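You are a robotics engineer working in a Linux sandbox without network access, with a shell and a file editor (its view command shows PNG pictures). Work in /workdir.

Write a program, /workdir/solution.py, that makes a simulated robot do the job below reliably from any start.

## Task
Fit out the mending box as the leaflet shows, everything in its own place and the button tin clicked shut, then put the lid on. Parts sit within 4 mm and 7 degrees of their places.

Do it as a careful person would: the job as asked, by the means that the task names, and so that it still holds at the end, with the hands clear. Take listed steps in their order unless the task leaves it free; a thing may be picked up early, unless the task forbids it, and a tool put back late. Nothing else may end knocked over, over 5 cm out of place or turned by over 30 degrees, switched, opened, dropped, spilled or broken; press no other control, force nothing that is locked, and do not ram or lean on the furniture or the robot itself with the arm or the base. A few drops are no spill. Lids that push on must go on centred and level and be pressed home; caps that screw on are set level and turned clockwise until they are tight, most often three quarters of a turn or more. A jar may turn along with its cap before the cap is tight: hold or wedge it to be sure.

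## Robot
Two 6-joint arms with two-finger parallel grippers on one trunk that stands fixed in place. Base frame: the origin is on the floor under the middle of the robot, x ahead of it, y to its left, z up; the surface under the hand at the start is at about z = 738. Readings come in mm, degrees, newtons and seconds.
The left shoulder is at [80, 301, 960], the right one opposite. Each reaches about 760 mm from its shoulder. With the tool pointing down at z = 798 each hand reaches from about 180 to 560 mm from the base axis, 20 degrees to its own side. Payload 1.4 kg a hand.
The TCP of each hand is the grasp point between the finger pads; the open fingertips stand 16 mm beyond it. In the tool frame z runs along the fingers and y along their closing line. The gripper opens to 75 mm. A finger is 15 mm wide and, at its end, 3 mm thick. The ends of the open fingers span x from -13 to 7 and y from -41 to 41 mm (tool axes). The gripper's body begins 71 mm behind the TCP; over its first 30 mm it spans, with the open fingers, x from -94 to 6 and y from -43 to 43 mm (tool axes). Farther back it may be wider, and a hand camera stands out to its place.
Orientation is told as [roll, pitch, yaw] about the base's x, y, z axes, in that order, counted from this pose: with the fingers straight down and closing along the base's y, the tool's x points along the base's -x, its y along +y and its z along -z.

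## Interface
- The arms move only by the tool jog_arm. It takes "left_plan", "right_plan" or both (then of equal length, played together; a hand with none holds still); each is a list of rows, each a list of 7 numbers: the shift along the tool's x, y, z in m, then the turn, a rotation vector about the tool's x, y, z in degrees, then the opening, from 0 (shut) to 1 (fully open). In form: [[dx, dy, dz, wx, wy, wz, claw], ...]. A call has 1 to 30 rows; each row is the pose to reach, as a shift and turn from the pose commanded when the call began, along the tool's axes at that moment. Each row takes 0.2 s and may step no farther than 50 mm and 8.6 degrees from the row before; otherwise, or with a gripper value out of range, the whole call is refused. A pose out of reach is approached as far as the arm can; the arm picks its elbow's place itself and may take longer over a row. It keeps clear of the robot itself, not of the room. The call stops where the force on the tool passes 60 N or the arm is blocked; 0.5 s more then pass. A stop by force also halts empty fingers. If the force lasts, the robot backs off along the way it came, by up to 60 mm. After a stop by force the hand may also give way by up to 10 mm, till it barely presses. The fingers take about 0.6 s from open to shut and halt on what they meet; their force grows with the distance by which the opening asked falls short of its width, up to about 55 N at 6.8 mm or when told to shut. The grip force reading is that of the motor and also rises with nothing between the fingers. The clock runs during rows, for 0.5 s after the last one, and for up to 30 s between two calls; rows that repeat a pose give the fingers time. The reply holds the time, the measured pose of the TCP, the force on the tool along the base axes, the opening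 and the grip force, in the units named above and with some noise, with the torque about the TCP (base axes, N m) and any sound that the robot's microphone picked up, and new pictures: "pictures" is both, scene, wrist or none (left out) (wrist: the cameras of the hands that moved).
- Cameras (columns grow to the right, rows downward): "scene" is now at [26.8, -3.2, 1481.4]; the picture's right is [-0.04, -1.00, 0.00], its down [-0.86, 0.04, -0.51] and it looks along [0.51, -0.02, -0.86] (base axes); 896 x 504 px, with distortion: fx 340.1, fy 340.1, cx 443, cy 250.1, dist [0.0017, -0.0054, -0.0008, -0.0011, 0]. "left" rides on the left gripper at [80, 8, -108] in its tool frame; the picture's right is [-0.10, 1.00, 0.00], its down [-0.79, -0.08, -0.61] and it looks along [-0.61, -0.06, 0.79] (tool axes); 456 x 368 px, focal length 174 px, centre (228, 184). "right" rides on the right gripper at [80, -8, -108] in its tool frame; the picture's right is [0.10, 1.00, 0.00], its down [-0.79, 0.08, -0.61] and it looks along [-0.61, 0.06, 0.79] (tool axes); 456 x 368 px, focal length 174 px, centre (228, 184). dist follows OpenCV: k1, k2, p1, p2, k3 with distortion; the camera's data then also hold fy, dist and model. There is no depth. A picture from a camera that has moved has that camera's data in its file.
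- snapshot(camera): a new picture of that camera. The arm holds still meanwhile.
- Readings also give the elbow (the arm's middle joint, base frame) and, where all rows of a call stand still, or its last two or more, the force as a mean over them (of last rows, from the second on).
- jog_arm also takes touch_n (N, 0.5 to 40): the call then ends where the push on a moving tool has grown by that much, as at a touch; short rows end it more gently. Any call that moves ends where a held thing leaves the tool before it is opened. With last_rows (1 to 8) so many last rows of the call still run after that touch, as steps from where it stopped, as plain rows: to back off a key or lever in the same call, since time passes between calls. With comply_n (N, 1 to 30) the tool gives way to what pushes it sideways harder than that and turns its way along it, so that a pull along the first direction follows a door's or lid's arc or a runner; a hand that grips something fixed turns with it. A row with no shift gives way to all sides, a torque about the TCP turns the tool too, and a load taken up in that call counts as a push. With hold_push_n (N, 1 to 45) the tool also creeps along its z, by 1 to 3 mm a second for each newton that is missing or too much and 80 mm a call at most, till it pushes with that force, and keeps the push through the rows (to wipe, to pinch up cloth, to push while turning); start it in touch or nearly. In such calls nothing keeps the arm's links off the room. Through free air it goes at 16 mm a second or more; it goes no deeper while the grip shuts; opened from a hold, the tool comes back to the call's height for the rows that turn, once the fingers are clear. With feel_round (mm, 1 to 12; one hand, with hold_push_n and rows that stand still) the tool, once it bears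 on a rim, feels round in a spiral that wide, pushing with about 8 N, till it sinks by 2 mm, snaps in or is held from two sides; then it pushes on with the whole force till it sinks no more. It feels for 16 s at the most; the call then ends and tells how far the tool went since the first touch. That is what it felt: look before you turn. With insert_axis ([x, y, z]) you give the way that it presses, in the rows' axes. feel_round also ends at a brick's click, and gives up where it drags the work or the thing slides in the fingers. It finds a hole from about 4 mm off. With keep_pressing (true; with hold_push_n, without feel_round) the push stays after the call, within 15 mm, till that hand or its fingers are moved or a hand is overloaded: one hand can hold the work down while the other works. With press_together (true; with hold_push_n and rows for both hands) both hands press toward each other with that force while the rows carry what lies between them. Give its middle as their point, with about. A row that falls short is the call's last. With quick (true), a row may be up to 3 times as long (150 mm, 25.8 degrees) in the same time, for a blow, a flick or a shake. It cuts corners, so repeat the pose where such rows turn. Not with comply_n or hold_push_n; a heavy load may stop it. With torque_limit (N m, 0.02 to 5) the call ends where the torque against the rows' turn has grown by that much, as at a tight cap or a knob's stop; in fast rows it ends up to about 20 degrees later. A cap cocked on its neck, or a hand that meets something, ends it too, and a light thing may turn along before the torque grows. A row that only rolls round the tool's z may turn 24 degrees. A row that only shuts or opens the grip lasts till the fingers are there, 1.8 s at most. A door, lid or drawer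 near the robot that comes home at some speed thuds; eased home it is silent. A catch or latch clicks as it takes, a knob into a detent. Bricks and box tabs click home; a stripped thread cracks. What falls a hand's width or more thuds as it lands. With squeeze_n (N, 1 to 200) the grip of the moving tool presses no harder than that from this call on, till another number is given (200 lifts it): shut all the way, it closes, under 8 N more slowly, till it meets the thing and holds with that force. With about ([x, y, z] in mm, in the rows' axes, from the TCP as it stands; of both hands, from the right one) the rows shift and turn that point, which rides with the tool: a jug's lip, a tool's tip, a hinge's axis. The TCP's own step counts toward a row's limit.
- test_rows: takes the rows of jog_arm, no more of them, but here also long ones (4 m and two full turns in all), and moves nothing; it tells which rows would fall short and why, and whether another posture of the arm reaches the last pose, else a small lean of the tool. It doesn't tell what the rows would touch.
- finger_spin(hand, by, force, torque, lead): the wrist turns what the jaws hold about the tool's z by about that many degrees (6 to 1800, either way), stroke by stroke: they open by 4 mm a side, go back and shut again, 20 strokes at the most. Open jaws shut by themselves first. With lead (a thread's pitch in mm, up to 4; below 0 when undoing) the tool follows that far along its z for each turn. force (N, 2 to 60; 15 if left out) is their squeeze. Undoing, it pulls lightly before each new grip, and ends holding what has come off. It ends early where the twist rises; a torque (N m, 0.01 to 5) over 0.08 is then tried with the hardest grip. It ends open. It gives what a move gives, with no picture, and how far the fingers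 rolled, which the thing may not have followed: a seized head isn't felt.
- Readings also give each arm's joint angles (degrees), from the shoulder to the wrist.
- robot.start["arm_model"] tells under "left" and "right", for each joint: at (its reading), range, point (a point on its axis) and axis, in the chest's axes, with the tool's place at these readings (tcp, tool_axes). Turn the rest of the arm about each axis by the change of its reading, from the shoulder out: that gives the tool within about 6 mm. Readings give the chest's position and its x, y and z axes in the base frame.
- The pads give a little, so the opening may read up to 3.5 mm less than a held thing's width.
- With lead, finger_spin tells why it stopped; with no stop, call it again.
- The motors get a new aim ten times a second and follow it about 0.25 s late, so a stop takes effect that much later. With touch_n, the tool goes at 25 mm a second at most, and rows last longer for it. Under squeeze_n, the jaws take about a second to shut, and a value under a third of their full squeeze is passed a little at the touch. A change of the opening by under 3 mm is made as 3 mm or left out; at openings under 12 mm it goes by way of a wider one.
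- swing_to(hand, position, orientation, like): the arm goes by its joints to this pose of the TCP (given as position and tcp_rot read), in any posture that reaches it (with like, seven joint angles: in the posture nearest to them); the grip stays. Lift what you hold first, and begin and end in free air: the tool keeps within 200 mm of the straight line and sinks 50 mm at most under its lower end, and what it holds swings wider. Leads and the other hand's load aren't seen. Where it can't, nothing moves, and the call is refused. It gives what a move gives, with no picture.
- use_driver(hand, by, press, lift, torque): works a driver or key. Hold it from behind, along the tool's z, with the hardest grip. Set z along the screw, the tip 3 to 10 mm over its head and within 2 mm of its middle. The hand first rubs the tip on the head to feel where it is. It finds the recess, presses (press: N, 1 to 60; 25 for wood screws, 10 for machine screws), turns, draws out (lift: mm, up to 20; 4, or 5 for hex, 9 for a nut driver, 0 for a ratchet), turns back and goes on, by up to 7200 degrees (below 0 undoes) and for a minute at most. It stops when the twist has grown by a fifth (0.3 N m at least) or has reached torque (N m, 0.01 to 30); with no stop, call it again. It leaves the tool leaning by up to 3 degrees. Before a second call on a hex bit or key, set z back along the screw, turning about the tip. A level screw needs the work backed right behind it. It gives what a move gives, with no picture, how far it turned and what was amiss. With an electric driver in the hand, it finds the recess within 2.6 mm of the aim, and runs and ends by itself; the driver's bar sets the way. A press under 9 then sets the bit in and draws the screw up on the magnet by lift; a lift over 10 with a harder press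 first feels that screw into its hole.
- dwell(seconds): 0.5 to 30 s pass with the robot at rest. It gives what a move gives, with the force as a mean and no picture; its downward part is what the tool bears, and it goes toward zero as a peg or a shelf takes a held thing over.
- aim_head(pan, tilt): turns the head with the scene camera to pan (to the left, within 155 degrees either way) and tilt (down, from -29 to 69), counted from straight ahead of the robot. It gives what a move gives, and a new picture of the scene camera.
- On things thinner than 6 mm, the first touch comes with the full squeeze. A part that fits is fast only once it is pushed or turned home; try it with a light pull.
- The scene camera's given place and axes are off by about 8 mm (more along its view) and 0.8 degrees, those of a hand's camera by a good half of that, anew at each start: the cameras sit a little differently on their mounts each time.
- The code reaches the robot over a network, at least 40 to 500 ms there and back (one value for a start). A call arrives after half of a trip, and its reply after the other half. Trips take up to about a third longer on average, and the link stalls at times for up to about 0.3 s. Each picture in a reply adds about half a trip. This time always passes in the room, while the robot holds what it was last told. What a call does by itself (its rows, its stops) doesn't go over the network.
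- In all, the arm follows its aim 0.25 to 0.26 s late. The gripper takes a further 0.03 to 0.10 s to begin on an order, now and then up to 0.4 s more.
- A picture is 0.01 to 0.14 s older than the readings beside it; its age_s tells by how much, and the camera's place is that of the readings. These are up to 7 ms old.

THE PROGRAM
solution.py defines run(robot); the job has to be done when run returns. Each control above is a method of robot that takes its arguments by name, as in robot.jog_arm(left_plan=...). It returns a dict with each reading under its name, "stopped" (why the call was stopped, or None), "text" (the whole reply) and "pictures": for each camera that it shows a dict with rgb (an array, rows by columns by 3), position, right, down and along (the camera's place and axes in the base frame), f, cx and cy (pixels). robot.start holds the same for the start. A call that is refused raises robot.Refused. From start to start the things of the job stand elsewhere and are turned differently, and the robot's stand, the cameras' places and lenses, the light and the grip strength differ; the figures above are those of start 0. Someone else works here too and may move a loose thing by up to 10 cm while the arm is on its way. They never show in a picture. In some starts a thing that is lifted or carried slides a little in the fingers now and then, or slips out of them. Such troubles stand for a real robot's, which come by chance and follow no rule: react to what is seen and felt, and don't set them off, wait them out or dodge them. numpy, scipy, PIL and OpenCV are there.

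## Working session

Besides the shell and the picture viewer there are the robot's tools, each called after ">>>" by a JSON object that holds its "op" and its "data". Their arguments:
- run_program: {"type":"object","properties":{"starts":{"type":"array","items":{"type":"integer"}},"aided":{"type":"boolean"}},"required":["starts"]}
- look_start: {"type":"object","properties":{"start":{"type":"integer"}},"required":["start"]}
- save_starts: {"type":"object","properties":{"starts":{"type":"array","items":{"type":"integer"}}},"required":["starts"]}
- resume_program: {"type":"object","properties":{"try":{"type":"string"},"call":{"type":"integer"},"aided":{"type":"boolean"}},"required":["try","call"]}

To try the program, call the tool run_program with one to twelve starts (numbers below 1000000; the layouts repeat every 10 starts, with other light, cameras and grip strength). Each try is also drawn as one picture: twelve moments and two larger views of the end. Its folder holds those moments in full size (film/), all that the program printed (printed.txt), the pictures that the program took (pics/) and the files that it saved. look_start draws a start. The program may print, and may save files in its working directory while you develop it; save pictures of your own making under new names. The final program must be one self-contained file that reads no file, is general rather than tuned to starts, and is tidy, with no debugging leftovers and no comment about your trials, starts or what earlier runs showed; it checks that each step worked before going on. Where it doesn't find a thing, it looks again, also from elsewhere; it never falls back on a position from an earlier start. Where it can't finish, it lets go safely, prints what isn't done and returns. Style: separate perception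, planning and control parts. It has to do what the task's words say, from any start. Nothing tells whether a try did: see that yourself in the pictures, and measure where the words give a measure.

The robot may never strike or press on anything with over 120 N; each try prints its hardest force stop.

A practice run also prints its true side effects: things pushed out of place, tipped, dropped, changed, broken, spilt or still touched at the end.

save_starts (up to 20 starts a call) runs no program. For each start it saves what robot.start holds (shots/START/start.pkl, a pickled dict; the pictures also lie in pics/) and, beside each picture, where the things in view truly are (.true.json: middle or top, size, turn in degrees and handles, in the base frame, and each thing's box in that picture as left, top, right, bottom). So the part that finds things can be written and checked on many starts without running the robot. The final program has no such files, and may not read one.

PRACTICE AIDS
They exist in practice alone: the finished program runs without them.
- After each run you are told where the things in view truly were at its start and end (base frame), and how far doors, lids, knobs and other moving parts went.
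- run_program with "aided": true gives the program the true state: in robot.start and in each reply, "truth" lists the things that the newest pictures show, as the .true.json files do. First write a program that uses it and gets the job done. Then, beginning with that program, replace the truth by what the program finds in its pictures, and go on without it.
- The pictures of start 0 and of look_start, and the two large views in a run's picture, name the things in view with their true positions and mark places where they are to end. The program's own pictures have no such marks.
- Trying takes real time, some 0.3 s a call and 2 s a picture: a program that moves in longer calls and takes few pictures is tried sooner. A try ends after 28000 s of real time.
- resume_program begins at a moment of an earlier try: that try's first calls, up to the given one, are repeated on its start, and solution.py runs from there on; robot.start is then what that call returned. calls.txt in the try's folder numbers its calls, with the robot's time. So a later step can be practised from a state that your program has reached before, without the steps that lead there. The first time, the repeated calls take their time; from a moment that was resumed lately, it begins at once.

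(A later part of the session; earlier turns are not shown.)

View /workdir/v/a.png

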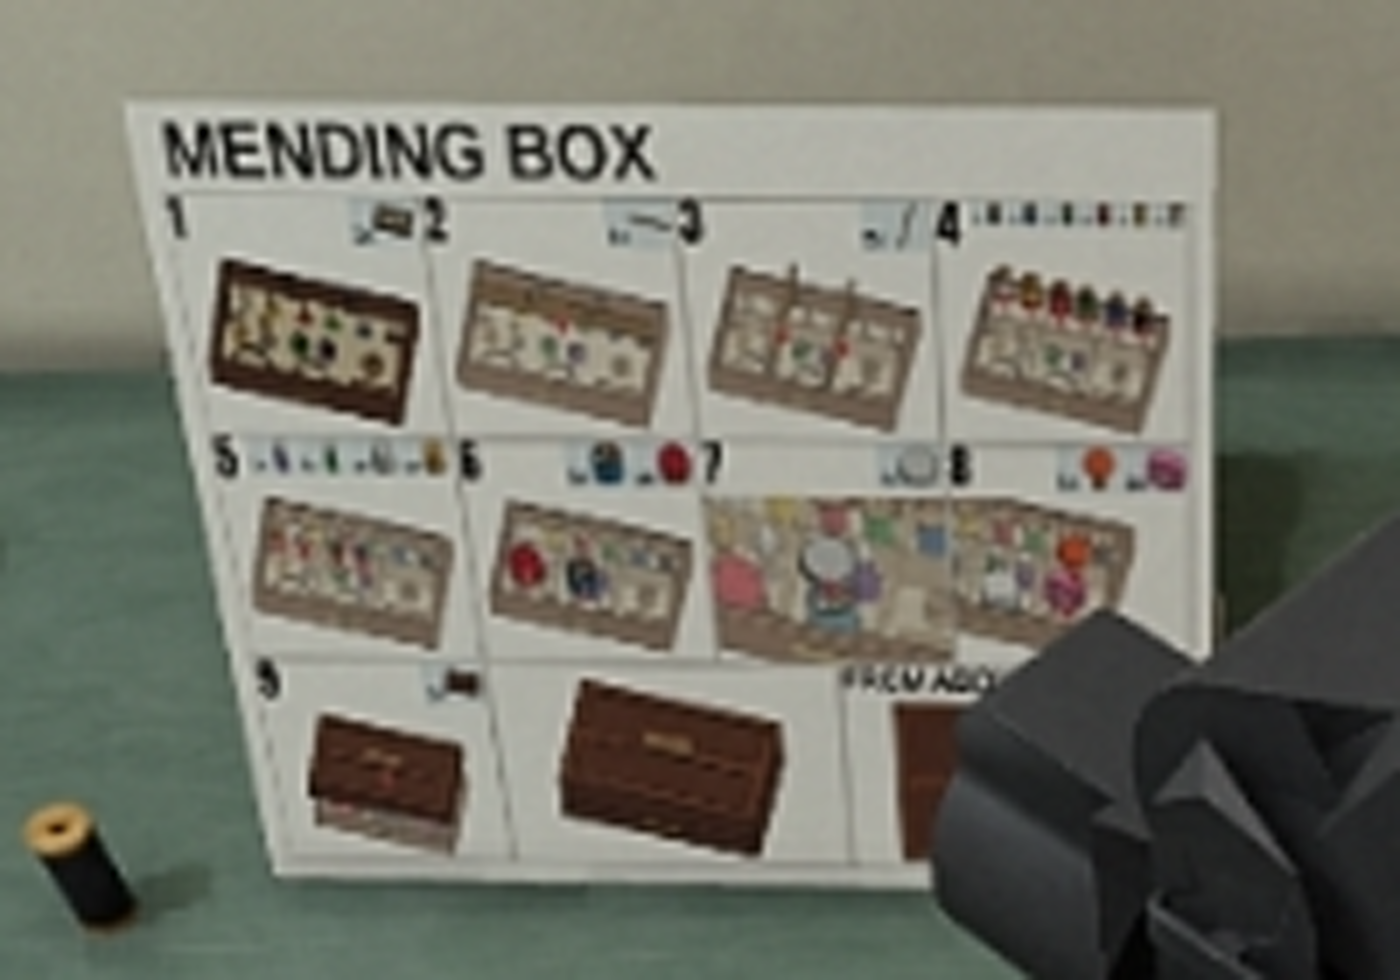

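View /workdir/v/b.png

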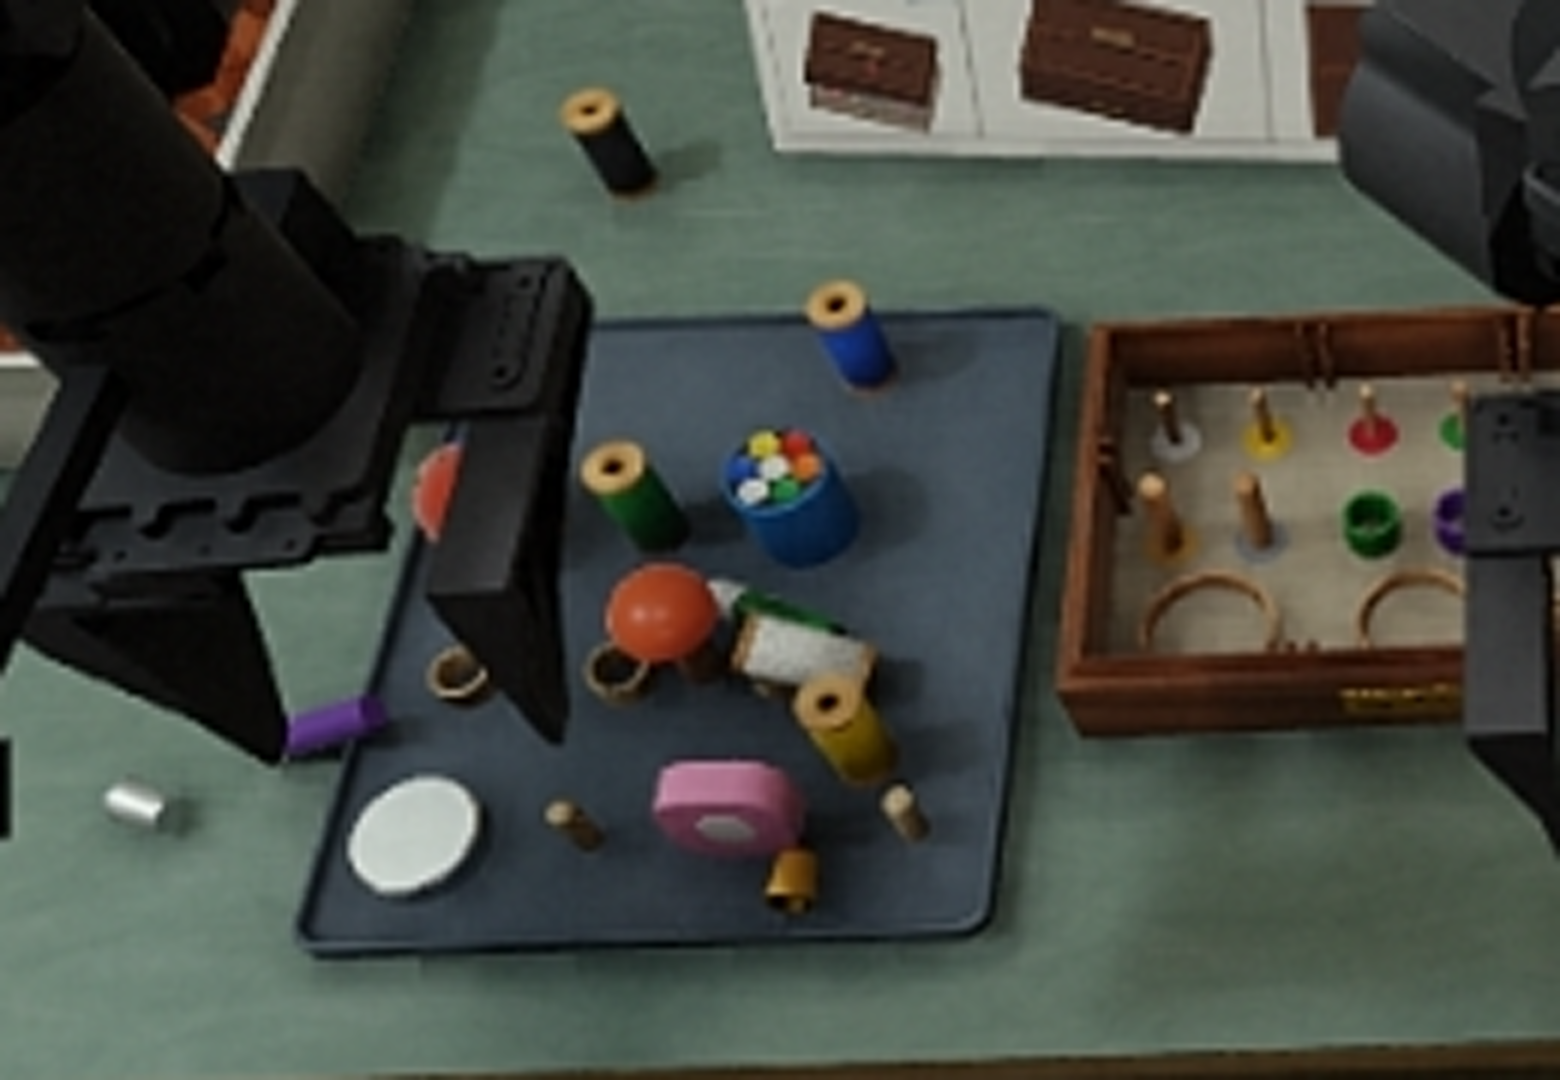

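View /workdir/v/all.png

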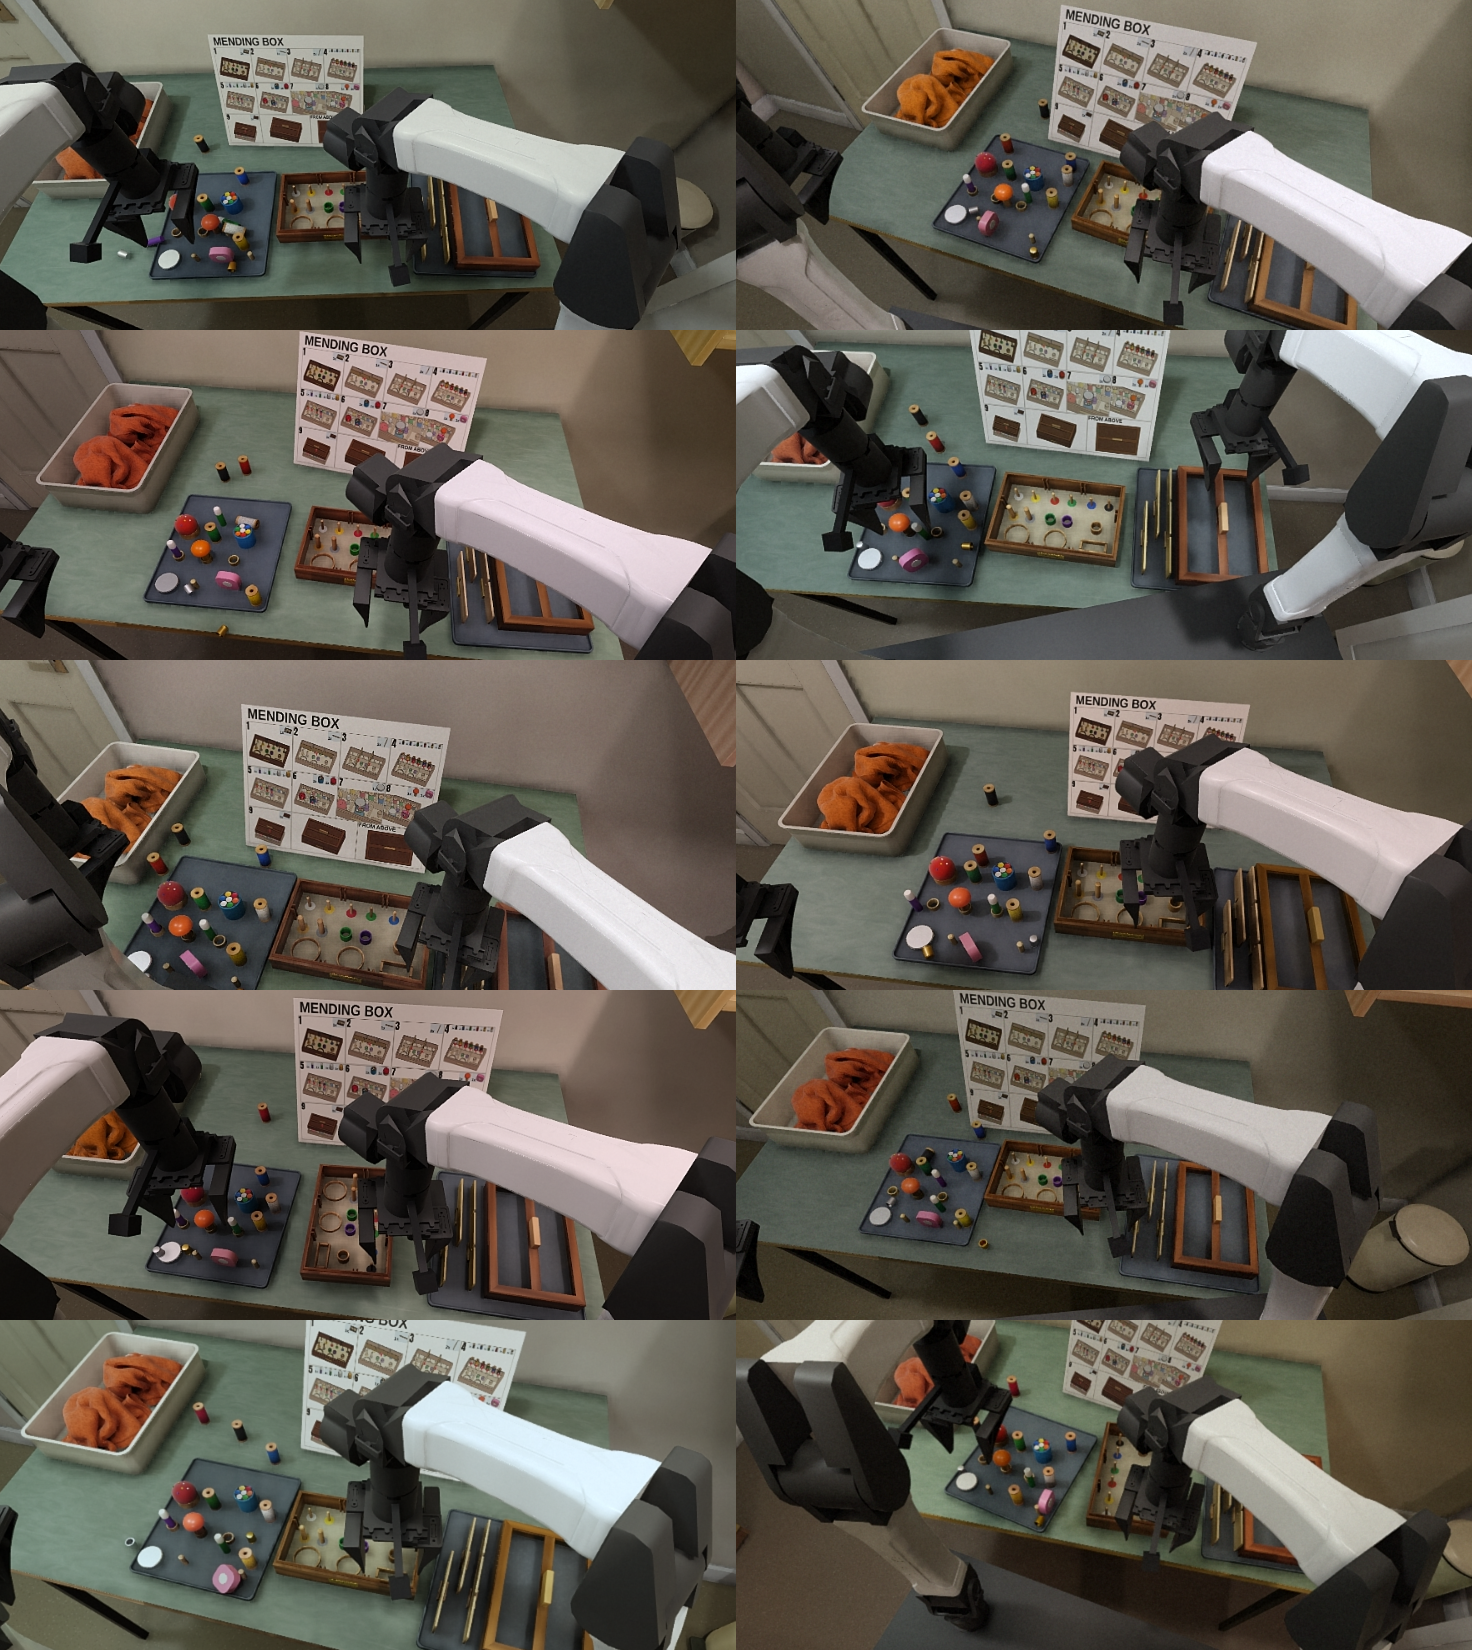

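```bash
cd /workdir && mkdir -p dev && cat > dev/kin0.py <<'E'
import numpy as np, time, pickle, os
from scipy.spatial.transform import Rotation as Rot
R0=np.diag([-1.,1,-1])
def rpy2R(r): return Rot.from_euler('xyz',r,degrees=True).as_matrix()@R0
def R2rpy(R): return Rot.from_matrix(R@R0).as_euler('xyz',degrees=True)
def rv(v): return Rot.from_rotvec(np.radians(v)).as_matrix()
def toolR(az,tilt,roll=0):
    return rv([0,0,az])@rv([0,-tilt,0])@rv([0,0,roll])@R0
def ik(side,p,R):
    s=1 if side=='left' else -1
    W=np.array(p)-166.4*R[:,2]-44*R[:,0]-np.array([60,300*s,960.])
    az=np.arctan2(W[1],W[0]); e=np.array([np.cos(az),np.sin(az),0]); n=np.array([-e[1],e[0],0])
    z=R[:,2]; a5=np.arctan2(z@e,z[2])%(2*np.pi); b=np.arcsin(np.clip(z@n,-1,1))
    r=W@e-20-73.9*np.sin(a5); h=W[2]-73.9*np.cos(a5)
    d=np.hypot(r,h); c=(d*d-264**2-252.24**2)/(2*264*252.24)
    if abs(c)>1: return None
    el=np.arccos(c); j2=np.arctan2(r,h)-np.arctan2(252.24*np.sin(el),264+252.24*c)
    j4=el+np.radians(13.76); j5=a5-j2-j4
    x0=e*np.cos(a5)-np.array([0,0,np.sin(a5)])
    j7=np.arctan2(np.cross(x0,R[:,0])@z,x0@R[:,0])
    return np.degrees([-s*az,j2,0,j4,j5,np.pi/2+s*b,-s*j7])
LO=np.array([-148,-88,-1,2,-88,2,-118]);HI=np.array([173,118,1,175,88,178,118])
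def ok(side,p,R):
    q=ik(side,p,R); return q is not None and (q>LO).all() and (q<HI).all()
class Arm:
    def __init__(s,robot,side,log):
        s.r=robot;s.side=side;s.log=log
        s.p=np.array(robot.start[side+'_position']);s.R=rpy2R(robot.start[side+'_tcp_rot'])
    def go(s,p,R,pic=None,step=40,astep=8,hold=0,tag='',**kw):
        p=np.array(p,float)
        while True:
            d=s.R.T@(p-s.p); w=np.degrees(Rot.from_matrix(s.R.T@R).as_rotvec())
            n=int(max(1,np.ceil(np.linalg.norm(d)/step),np.ceil(np.linalg.norm(w)/astep)))
            m=min(n,30-hold)
            rows=[[*(d*k/n/1000),*(w*k/n),s.claw] for k in range(1,m+1)]
            rows+=[rows[-1]]*hold
            a={s.side+'_plan':[[float(x) for x in r] for r in rows]}
            if pic and m==n:a['pictures']=pic
            t=time.time(); o=s.r.jog_arm(**a,**kw)
            s.p=s.p+s.R@d*m/n; s.R=s.R@rv(w*m/n)
            s.note(o,tag,time.time()-t)
            if m==n: return o
    claw=1.0
    def note(s,o,tag,dt=0):
        o['cmd']=(s.side,s.p.copy(),s.R.copy(),s.claw);o['tag']=tag;s.log.append(o)
        e=np.array(o[s.side+'_position'])-s.p; er=np.degrees(Rot.from_matrix(rpy2R(o[s.side+'_tcp_rot'])@s.R.T).as_rotvec())
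        print(len(s.log)-1,tag,s.side[0],'t',o['t'],'real %.1f'%dt,'cmd',s.p.round(),'err',e.round(1),er.round(1),'F',o[s.side+'_contact_force'],'w',o[s.side+'_grip_width'],o['stopped'])
E
cat > dev/ex1.py <<'E'
def run(robot):
    log=[robot.start]
    print(os.getcwd(),os.cpu_count())
    L=Arm(robot,'left',log);R=Arm(robot,'right',log)
    try:
        L.go([130,560,1000],toolR(75,0))
        o=R.go([130,-560,1000],toolR(-75,0),pic='scene')
        print(o['text'])
        for pan,tilt in [(20,55),(0,40),(-25,55),(0,60)]:
            t=time.time();o=robot.aim_head(pan=pan,tilt=tilt);log.append(o);print(time.time()-t,{k:v for k,v in o['pictures']['scene'].items() if k!='rgb'})
        print(o['text'])
        R.go([300,-300,950],toolR(0,0),pic='wrist')
        for p,a in [([330,-200,860],(0,0,0)),([330,-190,850],(0,0,-90)),([330,-190,830],(-100,25,0)),([330,-230,880],(0,0,90)),([330,-330,880],(0,0,-90)),([330,-200,900],(0,0,0)),([400,10,880],(30,0,0)),([400,10,850],(-19,0,0)),([400,-70,840],(-19,0,0)),([400,-70,840],(71,0,0)),([430,10,840],(71,0,0)),([380,-40,850],(140,0,0))]:
            assert ok('right',p,toolR(*a)),(p,a)
            R.go(p,toolR(*a),pic='wrist',hold=2)
        R.go([300,-300,950],toolR(0,0))
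        R.go([130,-560,1000],toolR(-75,0))
        L.go([300,300,950],toolR(0,0),pic='wrist')
        for p,a in [([420,330,870],(0,0,0)),([420,300,870],(0,0,90)),([420,330,900],(0,0,0)),([420,380,870],(0,0,-90)),([430,100,850],(-19,0,0)),([430,100,840],(-109,0,0)),([430,60,850],(50,0,0)),([430,60,950],(-19,20,0)),([540,60,1010],(-19,35,0)),([500,-60,1010],(-19,35,0)),([480,-130,1010],(-19,35,0)),([480,-130,920],(-19,35,0)),([500,-60,920],(-19,35,0)),([530,60,920],(-19,35,0))]:
            assert ok('left',p,toolR(*a)),(p,a)
            L.go(p,toolR(*a),pic='wrist',hold=2)
        L.go([350,300,950],toolR(0,0))
        for c in (.5,.25,0):
            L.claw=c;L.go(L.p,L.R,pic='wrist')
    finally:
        pickle.dump(log,open('log.pkl','wb'))
E
cat dev/kin0.py dev/ex1.py > solution.py
python3 - <<'E'
import sys,re;sys.path.insert(0,'dev')
from kin0 import *
for s in range(10):
    d=pickle.load(open(f'shots/{s}/start.pkl','rb'))
    for a in ('left','right'):
        print(s,a,d[a+'_position'],d[a+'_tcp_rot'],d[a+'_joint angles'],(ik(a,d[a+'_position'],rpy2R(d[a+'_tcp_rot']))-d[a+'_joint angles']).round(1))
    print(d['head pan, tilt'],{k:v for k,v in d['pictures']['scene'].items() if k in('position','f','cx','cy','dist')},d['pictures']['left']['f'],d['pictures']['right']['f'])
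src=open('dev/ex1.py').read()
for side,m in zip(('right','left'),re.findall(r'for p,a in (\[.*\]):',src)):
    print([ok(side,p,toolR(*a)) for p,a in eval(m)])
E
```

```text
0 left [302.0, 310.9, 994.3] [-0.3, 0.0, -0.3] [-2.3, 3.1, 0.0, 98.2, 78.7, 89.7, -2.6] [-0. -0.  0. -0.  0.  0. -0.]
0 right [270.2, -41.8, 964.8] [0.1, -0.2, 0.1] [45.5, 19.8, 0.0, 84.6, 75.4, 90.1, 45.3] [-0.  -0.   0.   0.1 -0.1 -0.   0.1]
[-2.5, 59.2] {'position': array([  26.8,   -3.2, 1481.4]), 'f': 340.1, 'cx': 443.0, 'cy': 250.1, 'dist': array([ 0.0017, -0.0054, -0.0008, -0.0011,  0.    ])} 174.2 174.2
1 left [252.6, 593.8, 963.8] [0.5, 0.0, 0.2] [-51.0, 23.1, 0.0, 80.4, 76.1, 90.4, -50.8] [-0.  -0.   0.   0.   0.  -0.1 -0. ]
1 right [272.9, -20.4, 962.6] [0.0, -0.3, 0.2] [47.5, 23.8, 0.0, 79.6, 76.4, 90.2, 47.3] [ 0.   0.   0.  -0.1  0.   0.   0. ]
[14.5, 58.8] {'position': array([  25. ,   18.3, 1482. ]), 'f': 378.0, 'cx': 443.0, 'cy': 250.1, 'dist': array([ 0.0017, -0.0054, -0.0008, -0.0011,  0.    ])} 174.2 174.2
2 left [214.8, 510.4, 966.5] [0.7, 0.1, 0.2] [-46.3, 3.5, 0.0, 104.1, 72.0, 90.6, -46.2] [-0.  -0.   0.  -0.  -0.  -0.   0.1]
2 right [269.3, -41.9, 966.8] [0.1, 0.2, 0.1] [45.4, 19.8, 0.0, 84.2, 76.0, 89.8, 45.3] [ 0.   0.1  0.  -0.   0.  -0.   0. ]
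[4.0, 56.4] {'position': array([  30.2,    5.3, 1485.1]), 'f': 392.5, 'cx': 443.0, 'cy': 250.1, 'dist': array([ 0.0017, -0.0054, -0.0008, -0.0011,  0.    ])} 174.2 174.2
3 left [331.2, 261.9, 971.2] [0.2, -0.2, -0.1] [7.0, 9.8, 0.0, 95.9, 74.1, 90.2, 6.9] [ 0.  -0.1  0.   0.1  0.   0.   0. ]
3 right [307.8, -300.5, 971.1] [-0.1, -0.1, 0.2] [0.0, 4.2, 0.0, 102.2, 73.4, 90.1, -0.2] [-0.   0.   0.   0.   0.1 -0.  -0. ]
[-11.2, 68.8] {'position': array([  12.6,  -11.6, 1470.4]), 'f': 333.7, 'cx': 443.0, 'cy': 250.1, 'dist': array([ 0.0017, -0.0054, -0.0008, -0.0011,  0.    ])} 174.2 174.2
4 left [158.1, 544.5, 1026.4] [0.5, 0.3, 0.0] [-59.5, 2.8, 0.0, 91.1, 85.8, 90.5, -59.5] [-0.   0.   0.   0.1 -0.1  0.  -0. ]
4 right [272.7, 8.6, 977.9] [0.3, 0.0, 0.2] [50.2, 29.5, 0.0, 67.8, 82.5, 89.8, 50.0] [-0. -0.  0.  0. -0.  0. -0.]
[22.5, 55.0] {'position': array([  26.2,   29.9, 1487. ]), 'f': 387.6, 'cx': 443.0, 'cy': 250.1, 'dist': array([ 0.0017, -0.0054, -0.0008, -0.0011,  0.    ])} 174.2 174.2
5 left [272.6, 443.2, 968.6] [0.5, 0.0, 0.1] [-28.9, 4.6, 0.0, 102.4, 72.8, 90.5, -28.8] [-0.  -0.   0.   0.  -0.  -0.1 -0. ]
5 right [306.5, -130.2, 971.7] [0.2, 0.2, 0.2] [30.2, 14.2, 0.0, 90.5, 75.4, 89.8, 30.0] [-0.  -0.   0.   0.  -0.  -0.1 -0. ]
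[-5.2, 57.1] {'position': array([  29.3,   -6.8, 1484.2]), 'f': 401.4, 'cx': 443.0, 'cy': 250.1, 'dist': array([ 0.0017, -0.0054, -0.0008, -0.0011,  0.    ])} 174.2 174.2
6 left [322.8, 228.4, 1014.5] [0.1, -0.1, -0.1] [13.2, 9.8, 0.0, 86.1, 84.1, 90.2, 13.1] [ 0.  -0.   0.  -0.  -0.  -0.1  0. ]
6 right [264.2, -70.8, 975.7] [0.0, -0.1, 0.2] [42.8, 14.4, 0.0, 89.3, 76.3, 90.1, 42.6] [-0.  -0.1  0.   0.  -0.1 -0.  -0. ]
[-3.4, 59.8] {'position': array([  25.9,   -4.4, 1480.7]), 'f': 371.9, 'cx': 443.0, 'cy': 250.1, 'dist': array([ 0.0017, -0.0054, -0.0008, -0.0011,  0.    ])} 174.2 174.2
7 left [206.5, 517.7, 971.6] [0.5, 0.1, 0.3] [-48.6, 3.6, 0.0, 102.9, 73.3, 90.4, -48.3] [-0.  -0.1  0.  -0.  -0.   0.  -0. ]
7 right [268.9, -46.2, 971.7] [0.3, 0.0, 0.1] [45.0, 18.8, 0.0, 84.5, 76.5, 89.8, 44.9] [ 0.   0.   0.  -0.1  0.  -0.   0. ]
[-5.3, 62.6] {'position': array([  22. ,   -6.3, 1477.3]), 'f': 343.2, 'cx': 443.0, 'cy': 250.1, 'dist': array([ 0.0017, -0.0054, -0.0008, -0.0011,  0.    ])} 174.2 174.2
8 left [190.6, 524.7, 1010.4] [0.6, 0.2, 0.1] [-51.9, 2.6, 0.0, 95.0, 82.0, 90.6, -51.7] [ 0.   0.1  0.  -0.  -0.  -0.1 -0.1]
8 right [272.7, -3.6, 973.6] [0.3, 0.1, 0.2] [49.0, 27.0, 0.0, 72.5, 80.3, 89.7, 48.8] [ 0.  0.  0. -0.  0.  0.  0.]
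[2.3, 61.0] {'position': array([  24.5,    2.8, 1479.3]), 'f': 411.1, 'cx': 443.0, 'cy': 250.1, 'dist': array([ 0.0017, -0.0054, -0.0008, -0.0011,  0.    ])} 174.2 174.2
9 left [306.0, 386.6, 1007.8] [0.2, 0.1, -0.2] [-16.5, 6.9, 0.0, 91.0, 82.2, 90.2, -16.7] [ 0.   0.   0.  -0.1 -0.   0.   0. ]
9 right [272.5, 28.2, 969.3] [0.1, -0.3, 0.1] [52.1, 33.3, 0.0, 63.8, 82.6, 90.1, 51.9] [-0.   0.   0.   0.   0.   0.1  0.1]
[20.6, 66.3] {'position': array([  13.2,   22.2, 1473. ]), 'f': 327.6, 'cx': 443.0, 'cy': 250.1, 'dist': array([ 0.0017, -0.0054, -0.0008, -0.0011,  0.    ])} 174.2 174.2
[np.True_, np.True_, np.False_, np.True_, np.True_, np.True_, np.True_, np.True_, np.True_, np.True_, np.True_, np.True_]
[np.True_, np.True_, np.True_, np.True_, np.True_, np.True_, np.True_, np.True_, np.True_, False, False, False, np.True_, np.True_]
```

>>> {"op": "look_start", "data": {"start": 3}}

```text
t: 0.0
left_position: [331.2, 261.9, 971.2]
left_tcp_rot: [0.2, -0.2, -0.1]
left_contact_force: [-0.3, -0.5, -0.5]
left_torque: [0.0, -0.02, -0.03]
left_grip_width: 75.0
left_grasp_force: 0.0
left_joint angles: [7.0, 9.8, 0.0, 95.9, 74.1, 90.2, 6.9]
left_elbow: [124.0, 292.1, 1220.0]
right_position: [307.8, -300.5, 971.1]
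right_tcp_rot: [-0.1, -0.1, 0.2]
right_contact_force: [-1.1, -0.5, 0.1]
right_torque: [-0.01, 0.01, 0.0]
right_grip_width: 75.0
right_grasp_force: 0.1
right_joint angles: [0.0, 4.2, 0.0, 102.2, 73.4, 90.1, -0.2]
right_elbow: [100.1, -300.0, 1223.0]
chest position: [0.1, -0.1, 959.9]
chest axes: [[1.0, 0.0, 0.0], [0.0, 1.0, 0.0], [0.0, 0.0, 1.0]]
head pan, tilt: [-11.2, 68.8]
pictures: runs/002_start3/pics/000_scene.png, runs/002_start3/pics/000_right.png, runs/002_start3/pics/000_left.png
```

```bash
cd /workdir && sed -i 's/(\[330,-190,830\],(-100,25,0))/([330,-200,850],(-100,10,0))/; s/,1010\],(-19,35,0))/,1030],(-19,50,0))/g; s/assert ok(\(.*\),p,toolR(\*a)),(p,a)/if not ok(\1,p,toolR(*a)): print("skip",p,a); continue/' dev/ex1.py && cat dev/kin0.py dev/ex1.py > solution.py
```

```text
(no output)
```

>>> {"op": "run_program", "data": {"starts": [3], "aided": true}}

```text
start 3: the program ran to its end; ended at 105 s after 38 calls; force stops 0; side effects: none; picture: runs/003_start3/film.png
truly, at the start (base frame, mm): mending box middle [407.0, 14.0, 772.0], turned -109.0 degrees; long divider middle [347.0, -236.0, 770.0], turned -16.0 degrees; short divider middle [319.0, -171.0, 770.0], turned -16.0 degrees; short divider middle [398.0, -222.0, 770.0], turned -16.0 degrees; mending box lid middle [315.0, -347.0, 781.0], turned -16.0 degrees; white thread reel middle [489.0, 215.0, 775.0], turned -105.0 degrees; yellow thread reel middle [439.0, 221.0, 775.0], turned -150.0 degrees; red thread reel middle [688.0, 293.0, 769.0], turned 36.0 degrees; green thread reel middle [524.0, 346.0, 775.0], turned -105.0 degrees; blue thread reel middle [591.0, 238.0, 775.0], turned 166.0 degrees; black thread reel middle [788.0, 337.0, 769.0], turned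 4.0 degrees; gold thimble middle [382.0, 233.0, 758.0], turned 164.0 degrees; silver thimble middle [428.0, 469.0, 760.0], turned 7.0 degrees; green needle case middle [427.0, 325.0, 781.0], turned 15.0 degrees; purple needle case middle [490.0, 456.0, 781.0], turned -76.0 degrees; pin cushion middle [541.0, 411.0, 776.0], turned -105.0 degrees
truly, at the end (base frame, mm): mending box middle [407.0, 14.0, 772.0], turned -109.0 degrees; long divider middle [347.0, -236.0, 770.0], turned -16.0 degrees; short divider middle [319.0, -171.0, 770.0], turned -16.0 degrees; short divider middle [398.0, -222.0, 770.0], turned -16.0 degrees; mending box lid middle [315.0, -347.0, 781.0], turned -16.0 degrees; white thread reel middle [489.0, 215.0, 775.0], turned -105.0 degrees; yellow thread reel middle [439.0, 221.0, 775.0], turned -150.0 degrees; red thread reel middle [688.0, 293.0, 769.0], turned 36.0 degrees; green thread reel middle [524.0, 346.0, 775.0], turned -105.0 degrees; blue thread reel middle [591.0, 238.0, 775.0], turned 166.0 degrees; black thread reel middle [788.0, 337.0, 769.0], turned 4.0 degrees; gold thimble middle [382.0, 233.0, 758.0], turned 164.0 degrees; silver thimble middle [428.0, 469.0, 760.0], turned 7.0 degrees; green needle case middle [427.0, 325.0, 781.0], turned 15.0 degrees; purple needle case middle [490.0, 456.0, 781.0], turned -76.0 degrees; pin cushion middle [541.0, 411.0, 776.0], turned -105.0 degrees
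 48.5 real 1.6 cmd [430.  10. 840.] err [ 0.   0.4 -0.4] [ 0.2 -0.3  0.2] F [-1.6, -2.0, 0.1] w 75.0 None
18  r t 51.5 real 2.3 cmd [380. -40. 850.] err [-1.  -0.7 -2.1] [-0.   0.4 -0.2] F [0.2, 0.0, 0.7] w 75.0 None
19  r t 56.0 real 3.1 cmd [ 300. -300.  950.] err [-0.2 -0.1 -0.7] [-0.1 -0.1  0.1] F [-1.2, 0.0, 0.0] w 75.0 None
20  r t 58.7 real 2.2 cmd [ 130. -560. 1000.] err [-1.   0.3  0. ] [0.  0.2 0.3] F [0.2, 1.2, -0.5] w 75.0 None
21  l t 61.4 real 2.1 cmd [300. 300. 950.] err [-1.4  0.1 -1. ] [-0.1 -0.1  0.1] F [-0.7, 0.3, -1.2] w 75.0 None
22  l t 63.5 real 1.8 cmd [420. 330. 870.] err [-0.9  0.4  1.1] [-0.1 -0.1  0.1] F [-0.8, -0.3, 0.2] w 75.0 None
23  l t 67.1 real 2.7 cmd [420. 300. 870.] err [-0.2  0.6 -0.6] [-0.2 -0.   0.1] F [-0.2, 0.1, 0.1] w 75.0 None
24  l t 70.8 real 2.9 cmd [420. 330. 900.] err [ 0.2 -0.1  0.3] [-0.1  0.1  0.2] F [-0.7, -0.7, -0.5] w 75.0 None
25  l t 74.4 real 2.8 cmd [420. 380. 870.] err [-0.8 -0.2 -0.3] [ 0.  -0.   0.2] F [1.2, -0.3, 0.2] w 75.0 None
26  l t 77.5 real 2.6 cmd [430. 100. 850.] err [-0.  -0.9 -0.4] [-0.2 -0.2 -0.1] F [-0.7, 0.8, 0.0] w 75.0 None
27  l t 81.1 real 2.6 cmd [430. 100. 840.] err [ 0.6  0.1 -0.7] [0.1 0.3 0.2] F [0.5, 0.0, 0.2] w 75.0 None
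28  l t 86.3 real 3.6 cmd [430.  60. 850.] err [-0.3  0.9 -1.1] [ 0.3  0.5 -0.3] F [0.8, -1.2, -1.2] w 75.0 None
29  l t 89.4 real 2.5 cmd [430.  60. 950.] err [ 0.   1.4 -1.3] [0.1 0.4 0.3] F [0.4, 0.0, 0.2] w 75.0 None
30  l t 91.4 real 1.5 cmd [ 540.   60. 1030.] err [ 0.1 -0.7 -0.9] [0.  0.2 0. ] F [1.2, -0.2, 0.2] w 75.0 None
31  l t 93.5 real 1.8 cmd [ 500.  -60. 1030.] err [ 0.7 -0.5  1.1] [-0.1 -0.3 -0.2] F [-1.1, 0.8, 0.2] w 75.0 None
32  l t 95.1 real 1.3 cmd [ 480. -130. 1030.] err [ 0.9 -0.6  0.6] [-0.1 -0.2 -0.3] F [-1.7, 1.7, -0.5] w 75.0 None
skip [480, -130, 920] (-19, 35, 0)
33  l t 97.1 real 1.6 cmd [500. -60. 920.] err [0.7 0.6 1.3] [-0.2  0.1  0.3] F [0.1, 0.5, 1.1] w 75.0 None
34  l t 99.2 real 1.6 cmd [530.  60. 920.] err [-0.3  1.  -1.9] [-0.2  0.3  0.3] F [1.2, -0.7, -0.3] w 75.0 None
35  l t 101.6 real 1.6 cmd [350. 300. 950.] err [-0.2 -0.2 -0.6] [-0.1 -0.   0.1] F [1.1, -1.3, 0.3] w 75.0 None
36  l t 102.7 real 1.0 cmd [350. 300. 950.] err [-0.8  0.4 -0.7] [-0.1  0.1  0.1] F [0.6, 0.4, 0.7] w 38.0 None
37  l t 104.0 real 1.3 cmd [350. 300. 950.] err [-0.8  0.3 -0.8] [-0.1  0.1  0.1] F [0.0, -0.4, -0.4] w 19.0 None
38  l t 105.2 real 1.0 cmd [350. 300. 950.] err [-0.8  0.2 -0.8] [-0.1  0.1  0.1] F [-0.2, 0.4, -0.8] w 0.0 None
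```

```bash
cd /workdir && ls runs/003_start3 runs/003_start3/pics | head -40 && head -62 runs/003_start3/printed.txt | cut -c1-330 && head -5 runs/003_start3/calls.txt | cut -c1-200
cat > dev/mont.py <<'E'
import cv2,numpy as np,pickle,sys
def mont(ims,cols,path,s=1.0,labels=None):
    out=[]
    for i,im in enumerate(ims):
        im=cv2.resize(np.ascontiguousarray(im[...,::-1]),None,fx=s,fy=s,interpolation=cv2.INTER_CUBIC if s>1 else cv2.INTER_AREA)
        if labels: cv2.putText(im,str(labels[i]),(3,14),0,.5,(0,255,255),1)
        out.append(im)
    H=max(i.shape[0] for i in out);W=max(i.shape[1] for i in out)
    out=[cv2.copyMakeBorder(i,0,H-i.shape[0],0,W-i.shape[1],0) for i in out]
    while len(out)%cols: out.append(out[0]*0)
    cv2.imwrite(path,np.vstack([np.hstack(out[i:i+cols]) for i in range(0,len(out),cols)]))
E
python3 - <<'E'
import sys;sys.path.insert(0,'dev')
from mont import *
log=pickle.load(open('runs/003_start3/log.pkl','rb'))
I=[(i,p['rgb']) for i,o in enumerate(log) for c,p in o.get('pictures',{}).items() if c!='scene' and i>0]
mont([x[1] for x in I[:12]],4,'v/a.png',1,[x[0] for x in I])
mont([x[1] for x in I[12:]],5,'v/b.png',.8,[x[0] for x in I[12:]])
for i in (3,13,22,23): print(i,[t['name'] for t in log[i]['truth']] if isinstance(log[i]['truth'],list) else log[i]['truth'])
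E
```

```text
runs/003_start3:
calls.txt
film
film.png
log.pkl
pics
printed.txt
solution.py

runs/003_start3/pics:
000_left.json
000_left.png
000_right.json
000_right.png
000_scene.json
000_scene.png
002_scene.json
002_scene.png
003_scene.json
003_scene.png
004_scene.json
004_scene.png
005_scene.json
005_scene.png
006_scene.json
006_scene.png
007_right.json
007_right.png
008_right.json
008_right.png
009_right.json
009_right.png
011_right.json
011_right.png
013_right.json
013_right.png
015_right.json
015_right.png
016_right.json
016_right.png
/workdir/runs/003_start3 2
1  l t 2.6 real 1.9 cmd [ 130.  560. 1000.] err [-0.9 -1.2  0.3] [-0.1  0.1 -0. ] F [-0.8, -2.0, -1.6] w 75.0 None
2  r t 5.4 real 2.5 cmd [ 130. -560. 1000.] err [-0.5  0.8 -0.5] [-0.1 -0.2  0.1] F [-0.6, 1.2, -1.4] w 75.0 None
t: 5.4
left_position: [128.9, 560.0, 1000.1]
left_tcp_rot: [0.2, 0.0, 75.0]
left_contact_force: [0.4, 0.6, -0.1]
left_torque: [0.02, -0.01, 0.0]
left_grip_width: 75.0
left_grasp_force: 0.1
left_joint angles: [-75.0, 9.1, 0.0, 90.2, 80.7, 90.2, 0.0]
left_elbow: [75.8, 358.8, 1221.1]
right_position: [129.5, -559.2, 999.5]
right_tcp_rot: [0.2, -0.2, -74.9]
right_contact_force: [-0.6, 1.2, -1.4]
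right_torque: [0.02, 0.02, -0.02]
right_grip_width: 75.0
right_grasp_force: 0.0
right_joint angles: [-75.1, 8.8, 0.0, 90.7, 80.4, 89.8, -0.1]
right_elbow: [76.0, -357.9, 1220.9]
right joints allow a turn about the tool's z of: [120.0, -120.0]
chest position: [0.1, -0.1, 959.9]
chest axes: [[1.0, 0.0, 0.0], [0.0, 1.0, 0.0], [0.0, 0.0, 1.0]]
head pan, tilt: [-11.2, 68.8]
1.7287399768829346 {'position': array([  27.4,   26.8, 1487. ]), 'right': array([ 0.3421, -0.9397,  0.    ]), 'down': array([-0.77  , -0.2803, -0.5732]), 'along': array([ 0.5386,  0.1961, -0.8194]), 'f': 333.7, 'cx': 443.0, 'cy': 250.1, 'fy': 333.8, 'dist': array([ 0.0017, -0.0054, -0.0008, -0.0011,  0.    ]), 'model': 'radial',
1.6114404201507568 {'position': array([4.7100e+01, 2.0000e-01, 1.5096e+03]), 'right': array([ 0.0015, -1.    ,  0.    ]), 'down': array([-0.6427, -0.001 , -0.7661]), 'along': array([ 0.7661,  0.0012, -0.6427]), 'f': 333.7, 'cx': 443.0, 'cy': 250.1, 'fy': 333.8, 'dist': array([ 0.0017, -0.0054, -0.0008, -0.0011,  0.    ]), 'model
1.712522029876709 {'position': array([  24.8,  -32.9, 1487. ]), 'right': array([-0.4216, -0.9068,  0.    ]), 'down': array([-0.7429,  0.3455, -0.5733]), 'along': array([ 0.5199, -0.2417, -0.8193]), 'f': 333.7, 'cx': 443.0, 'cy': 250.1, 'fy': 333.8, 'dist': array([ 0.0017, -0.0054, -0.0008, -0.0011,  0.    ]), 'model': 'radial', 
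1.6520376205444336 {'position': array([ 2.5900e+01, -1.0000e-01,  1.4805e+03]), 'right': array([-0.0027, -1.    ,  0.    ]), 'down': array([-0.8663,  0.0023, -0.4995]), 'along': array([ 0.4995, -0.0013, -0.8663]), 'f': 333.7, 'cx': 443.0, 'cy': 250.1, 'fy': 333.8, 'dist': array([ 0.0017, -0.0054, -0.0008, -0.0011,  0.    ]), 'mo
t: 11.9
left_position: [128.8, 560.0, 1000.1]
left_tcp_rot: [0.2, 0.0, 75.0]
left_contact_force: [-0.6, -0.3, -0.6]
left_torque: [0.01, -0.04, 0.04]
left_grip_width: 75.0
left_grasp_force: 0.0
left_joint angles: [-75.0, 9.1, 0.0, 90.2, 80.7, 90.2, 0.0]
left_elbow: [75.8, 358.8, 1221.1]
right_position: [129.9, -559.2, 1000.0]
right_tcp_rot: [0.1, -0.3, -74.8]
right_contact_force: [0.5, -0.9, 0.7]
right_torque: [0.02, 0.0, -0.02]
right_grip_width: 75.0
right_grasp_force: 0.1
right_joint angles: [-75.0, 8.7, 0.0, 90.6, 80.4, 89.9, -0.1]
right_elbow: [76.0, -357.9, 1220.9]
chest position: [0.1, -0.1, 959.9]
chest axes: [[1.0, 0.0, 0.0], [0.0, 1.0, 0.0], [0.0, 0.0, 1.0]]
head pan, tilt: [-0.2, 60.0]
7  r t 14.8 real 2.3 cmd [ 300. -300.  950.] err [-0.3  0.4  0. ] [-0.  -0.  -0.3] F [-1.7, -0.8, -0.1] w 75.0 None
8  r t 16.8 real 1.6 cmd [ 330. -200.  860.] err [-0.9  1.2 -0.1] [0.3 0.1 0.1] F [-0.1, -0.6, 0.2] w 75.0 None
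9  r t 20.5 real 2.6 cmd [ 330. -190.  850.] err [-0.7 -0.6 -0.6] [-0.   0.5  0.2] F [1.1, -0.4, 0.3] w 75.0 None
skip [330, -200, 850] (-100, 10, 0)
10  r t 26.3 real 4.7 cmd [ 330. -230.  880.] err [ 0.2  0.  -1.1] [ 0.1 -0.1 -0.3] F [0.6, 0.8, 0.8] w 75.0 None
11  r t 32.1 real 4.6 cmd [ 330. -330.  880.] err [ 0.2  0.6 -0.7] [-0.2  0.2  0.1] F [0.0, -0.6, 0.2] w 75.0 None
12  r t 35.8 real 2.8 cmd [ 330. -200.  900.] err [0.4 0.6 0.3] [ 0.1 -0.1 -0.2] F [-0.7, -0.6, 0.1] w 75.0 None
13  r t 38.4 real 2.0 cmd [400.  10. 880.] err [0.2 0.7 0. ] [ 0.3 -0.1 -0.2] F [1.7, 2.5, -0.5] w 75.0 None
14  r t 41.0 real 2.2 cmd [400.  10. 850.] err [-1.1 -0.7 -1. ] [-0.4  0.3  0.3] F [-0.7, 0.4, -0.7] w 75.0 None
15  r t 43.0 real 1.8 cmd [400. -70. 840.] err [-1.  -0.2 -1.1] [-0.2  0.1 -0.2] F [2.6, 1.4, 0.4] w 75.0 None
16  r t 46.6 real 2.5 cmd [400. -70. 840.] err [-0.5 -0.4 -0.7] [ 0.   0.  -0.2] F [0.4, 0.6, -0.2] w 75.0 None
17  r t 48.5 real 1.6 cmd [430.  10. 840.] err [ 0.   0.4 -0.4] [ 0.2 -0.3  0.2] F [-1.6, -2.0, 0.1] w 75.0 None
18  r t 51.5 real 2.3 cmd [380. -40. 850.] err [-1.  -0.7 -2.1] [-0.   0.4 -0.2] F [0.2, 0.0, 0.7] w 75.0 None
19  r t 56.0 real 3.1 cmd [ 300. -300.  950.] err [-0.2 -0.1 -0.7] [-0.1 -0.1  0.1] F [-1.2, 0.0, 0.0] w 75.0 None
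1 2.6 s jog_arm
2 5.4 s jog_arm
3 7.1 s aim_head
4 8.7 s aim_head
5 10.3 s aim_head
3 ['mending box', 'long divider', 'short divider', 'short divider', 'mending box lid', 'white thread reel', 'yellow thread reel', 'red thread reel', 'green thread reel', 'blue thread reel', 'black thread reel', 'gold thimble', 'silver thimble', 'green needle case', 'purple needle case', 'pin cushion']
13 ['mending box', 'long divider', 'short divider', 'short divider', 'mending box lid', 'white thread reel', 'yellow thread reel', 'red thread reel', 'green thread reel', 'blue thread reel', 'black thread reel', 'gold thimble', 'silver thimble', 'green needle case', 'purple needle case', 'pin cushion']
22 ['mending box', 'long divider', 'short divider', 'short divider', 'mending box lid', 'white thread reel', 'yellow thread reel', 'red thread reel', 'green thread reel', 'blue thread reel', 'black thread reel', 'gold thimble', 'silver thimble', 'green needle case', 'purple needle case', 'pin cushion']
23 ['mending box', 'long divider', 'short divider', 'short divider', 'mending box lid', 'white thread reel', 'yellow thread reel', 'red thread reel', 'green thread reel', 'blue thread reel', 'black thread reel', 'gold thimble', 'silver thimble', 'green needle case', 'purple needle case', 'pin cushion']
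```

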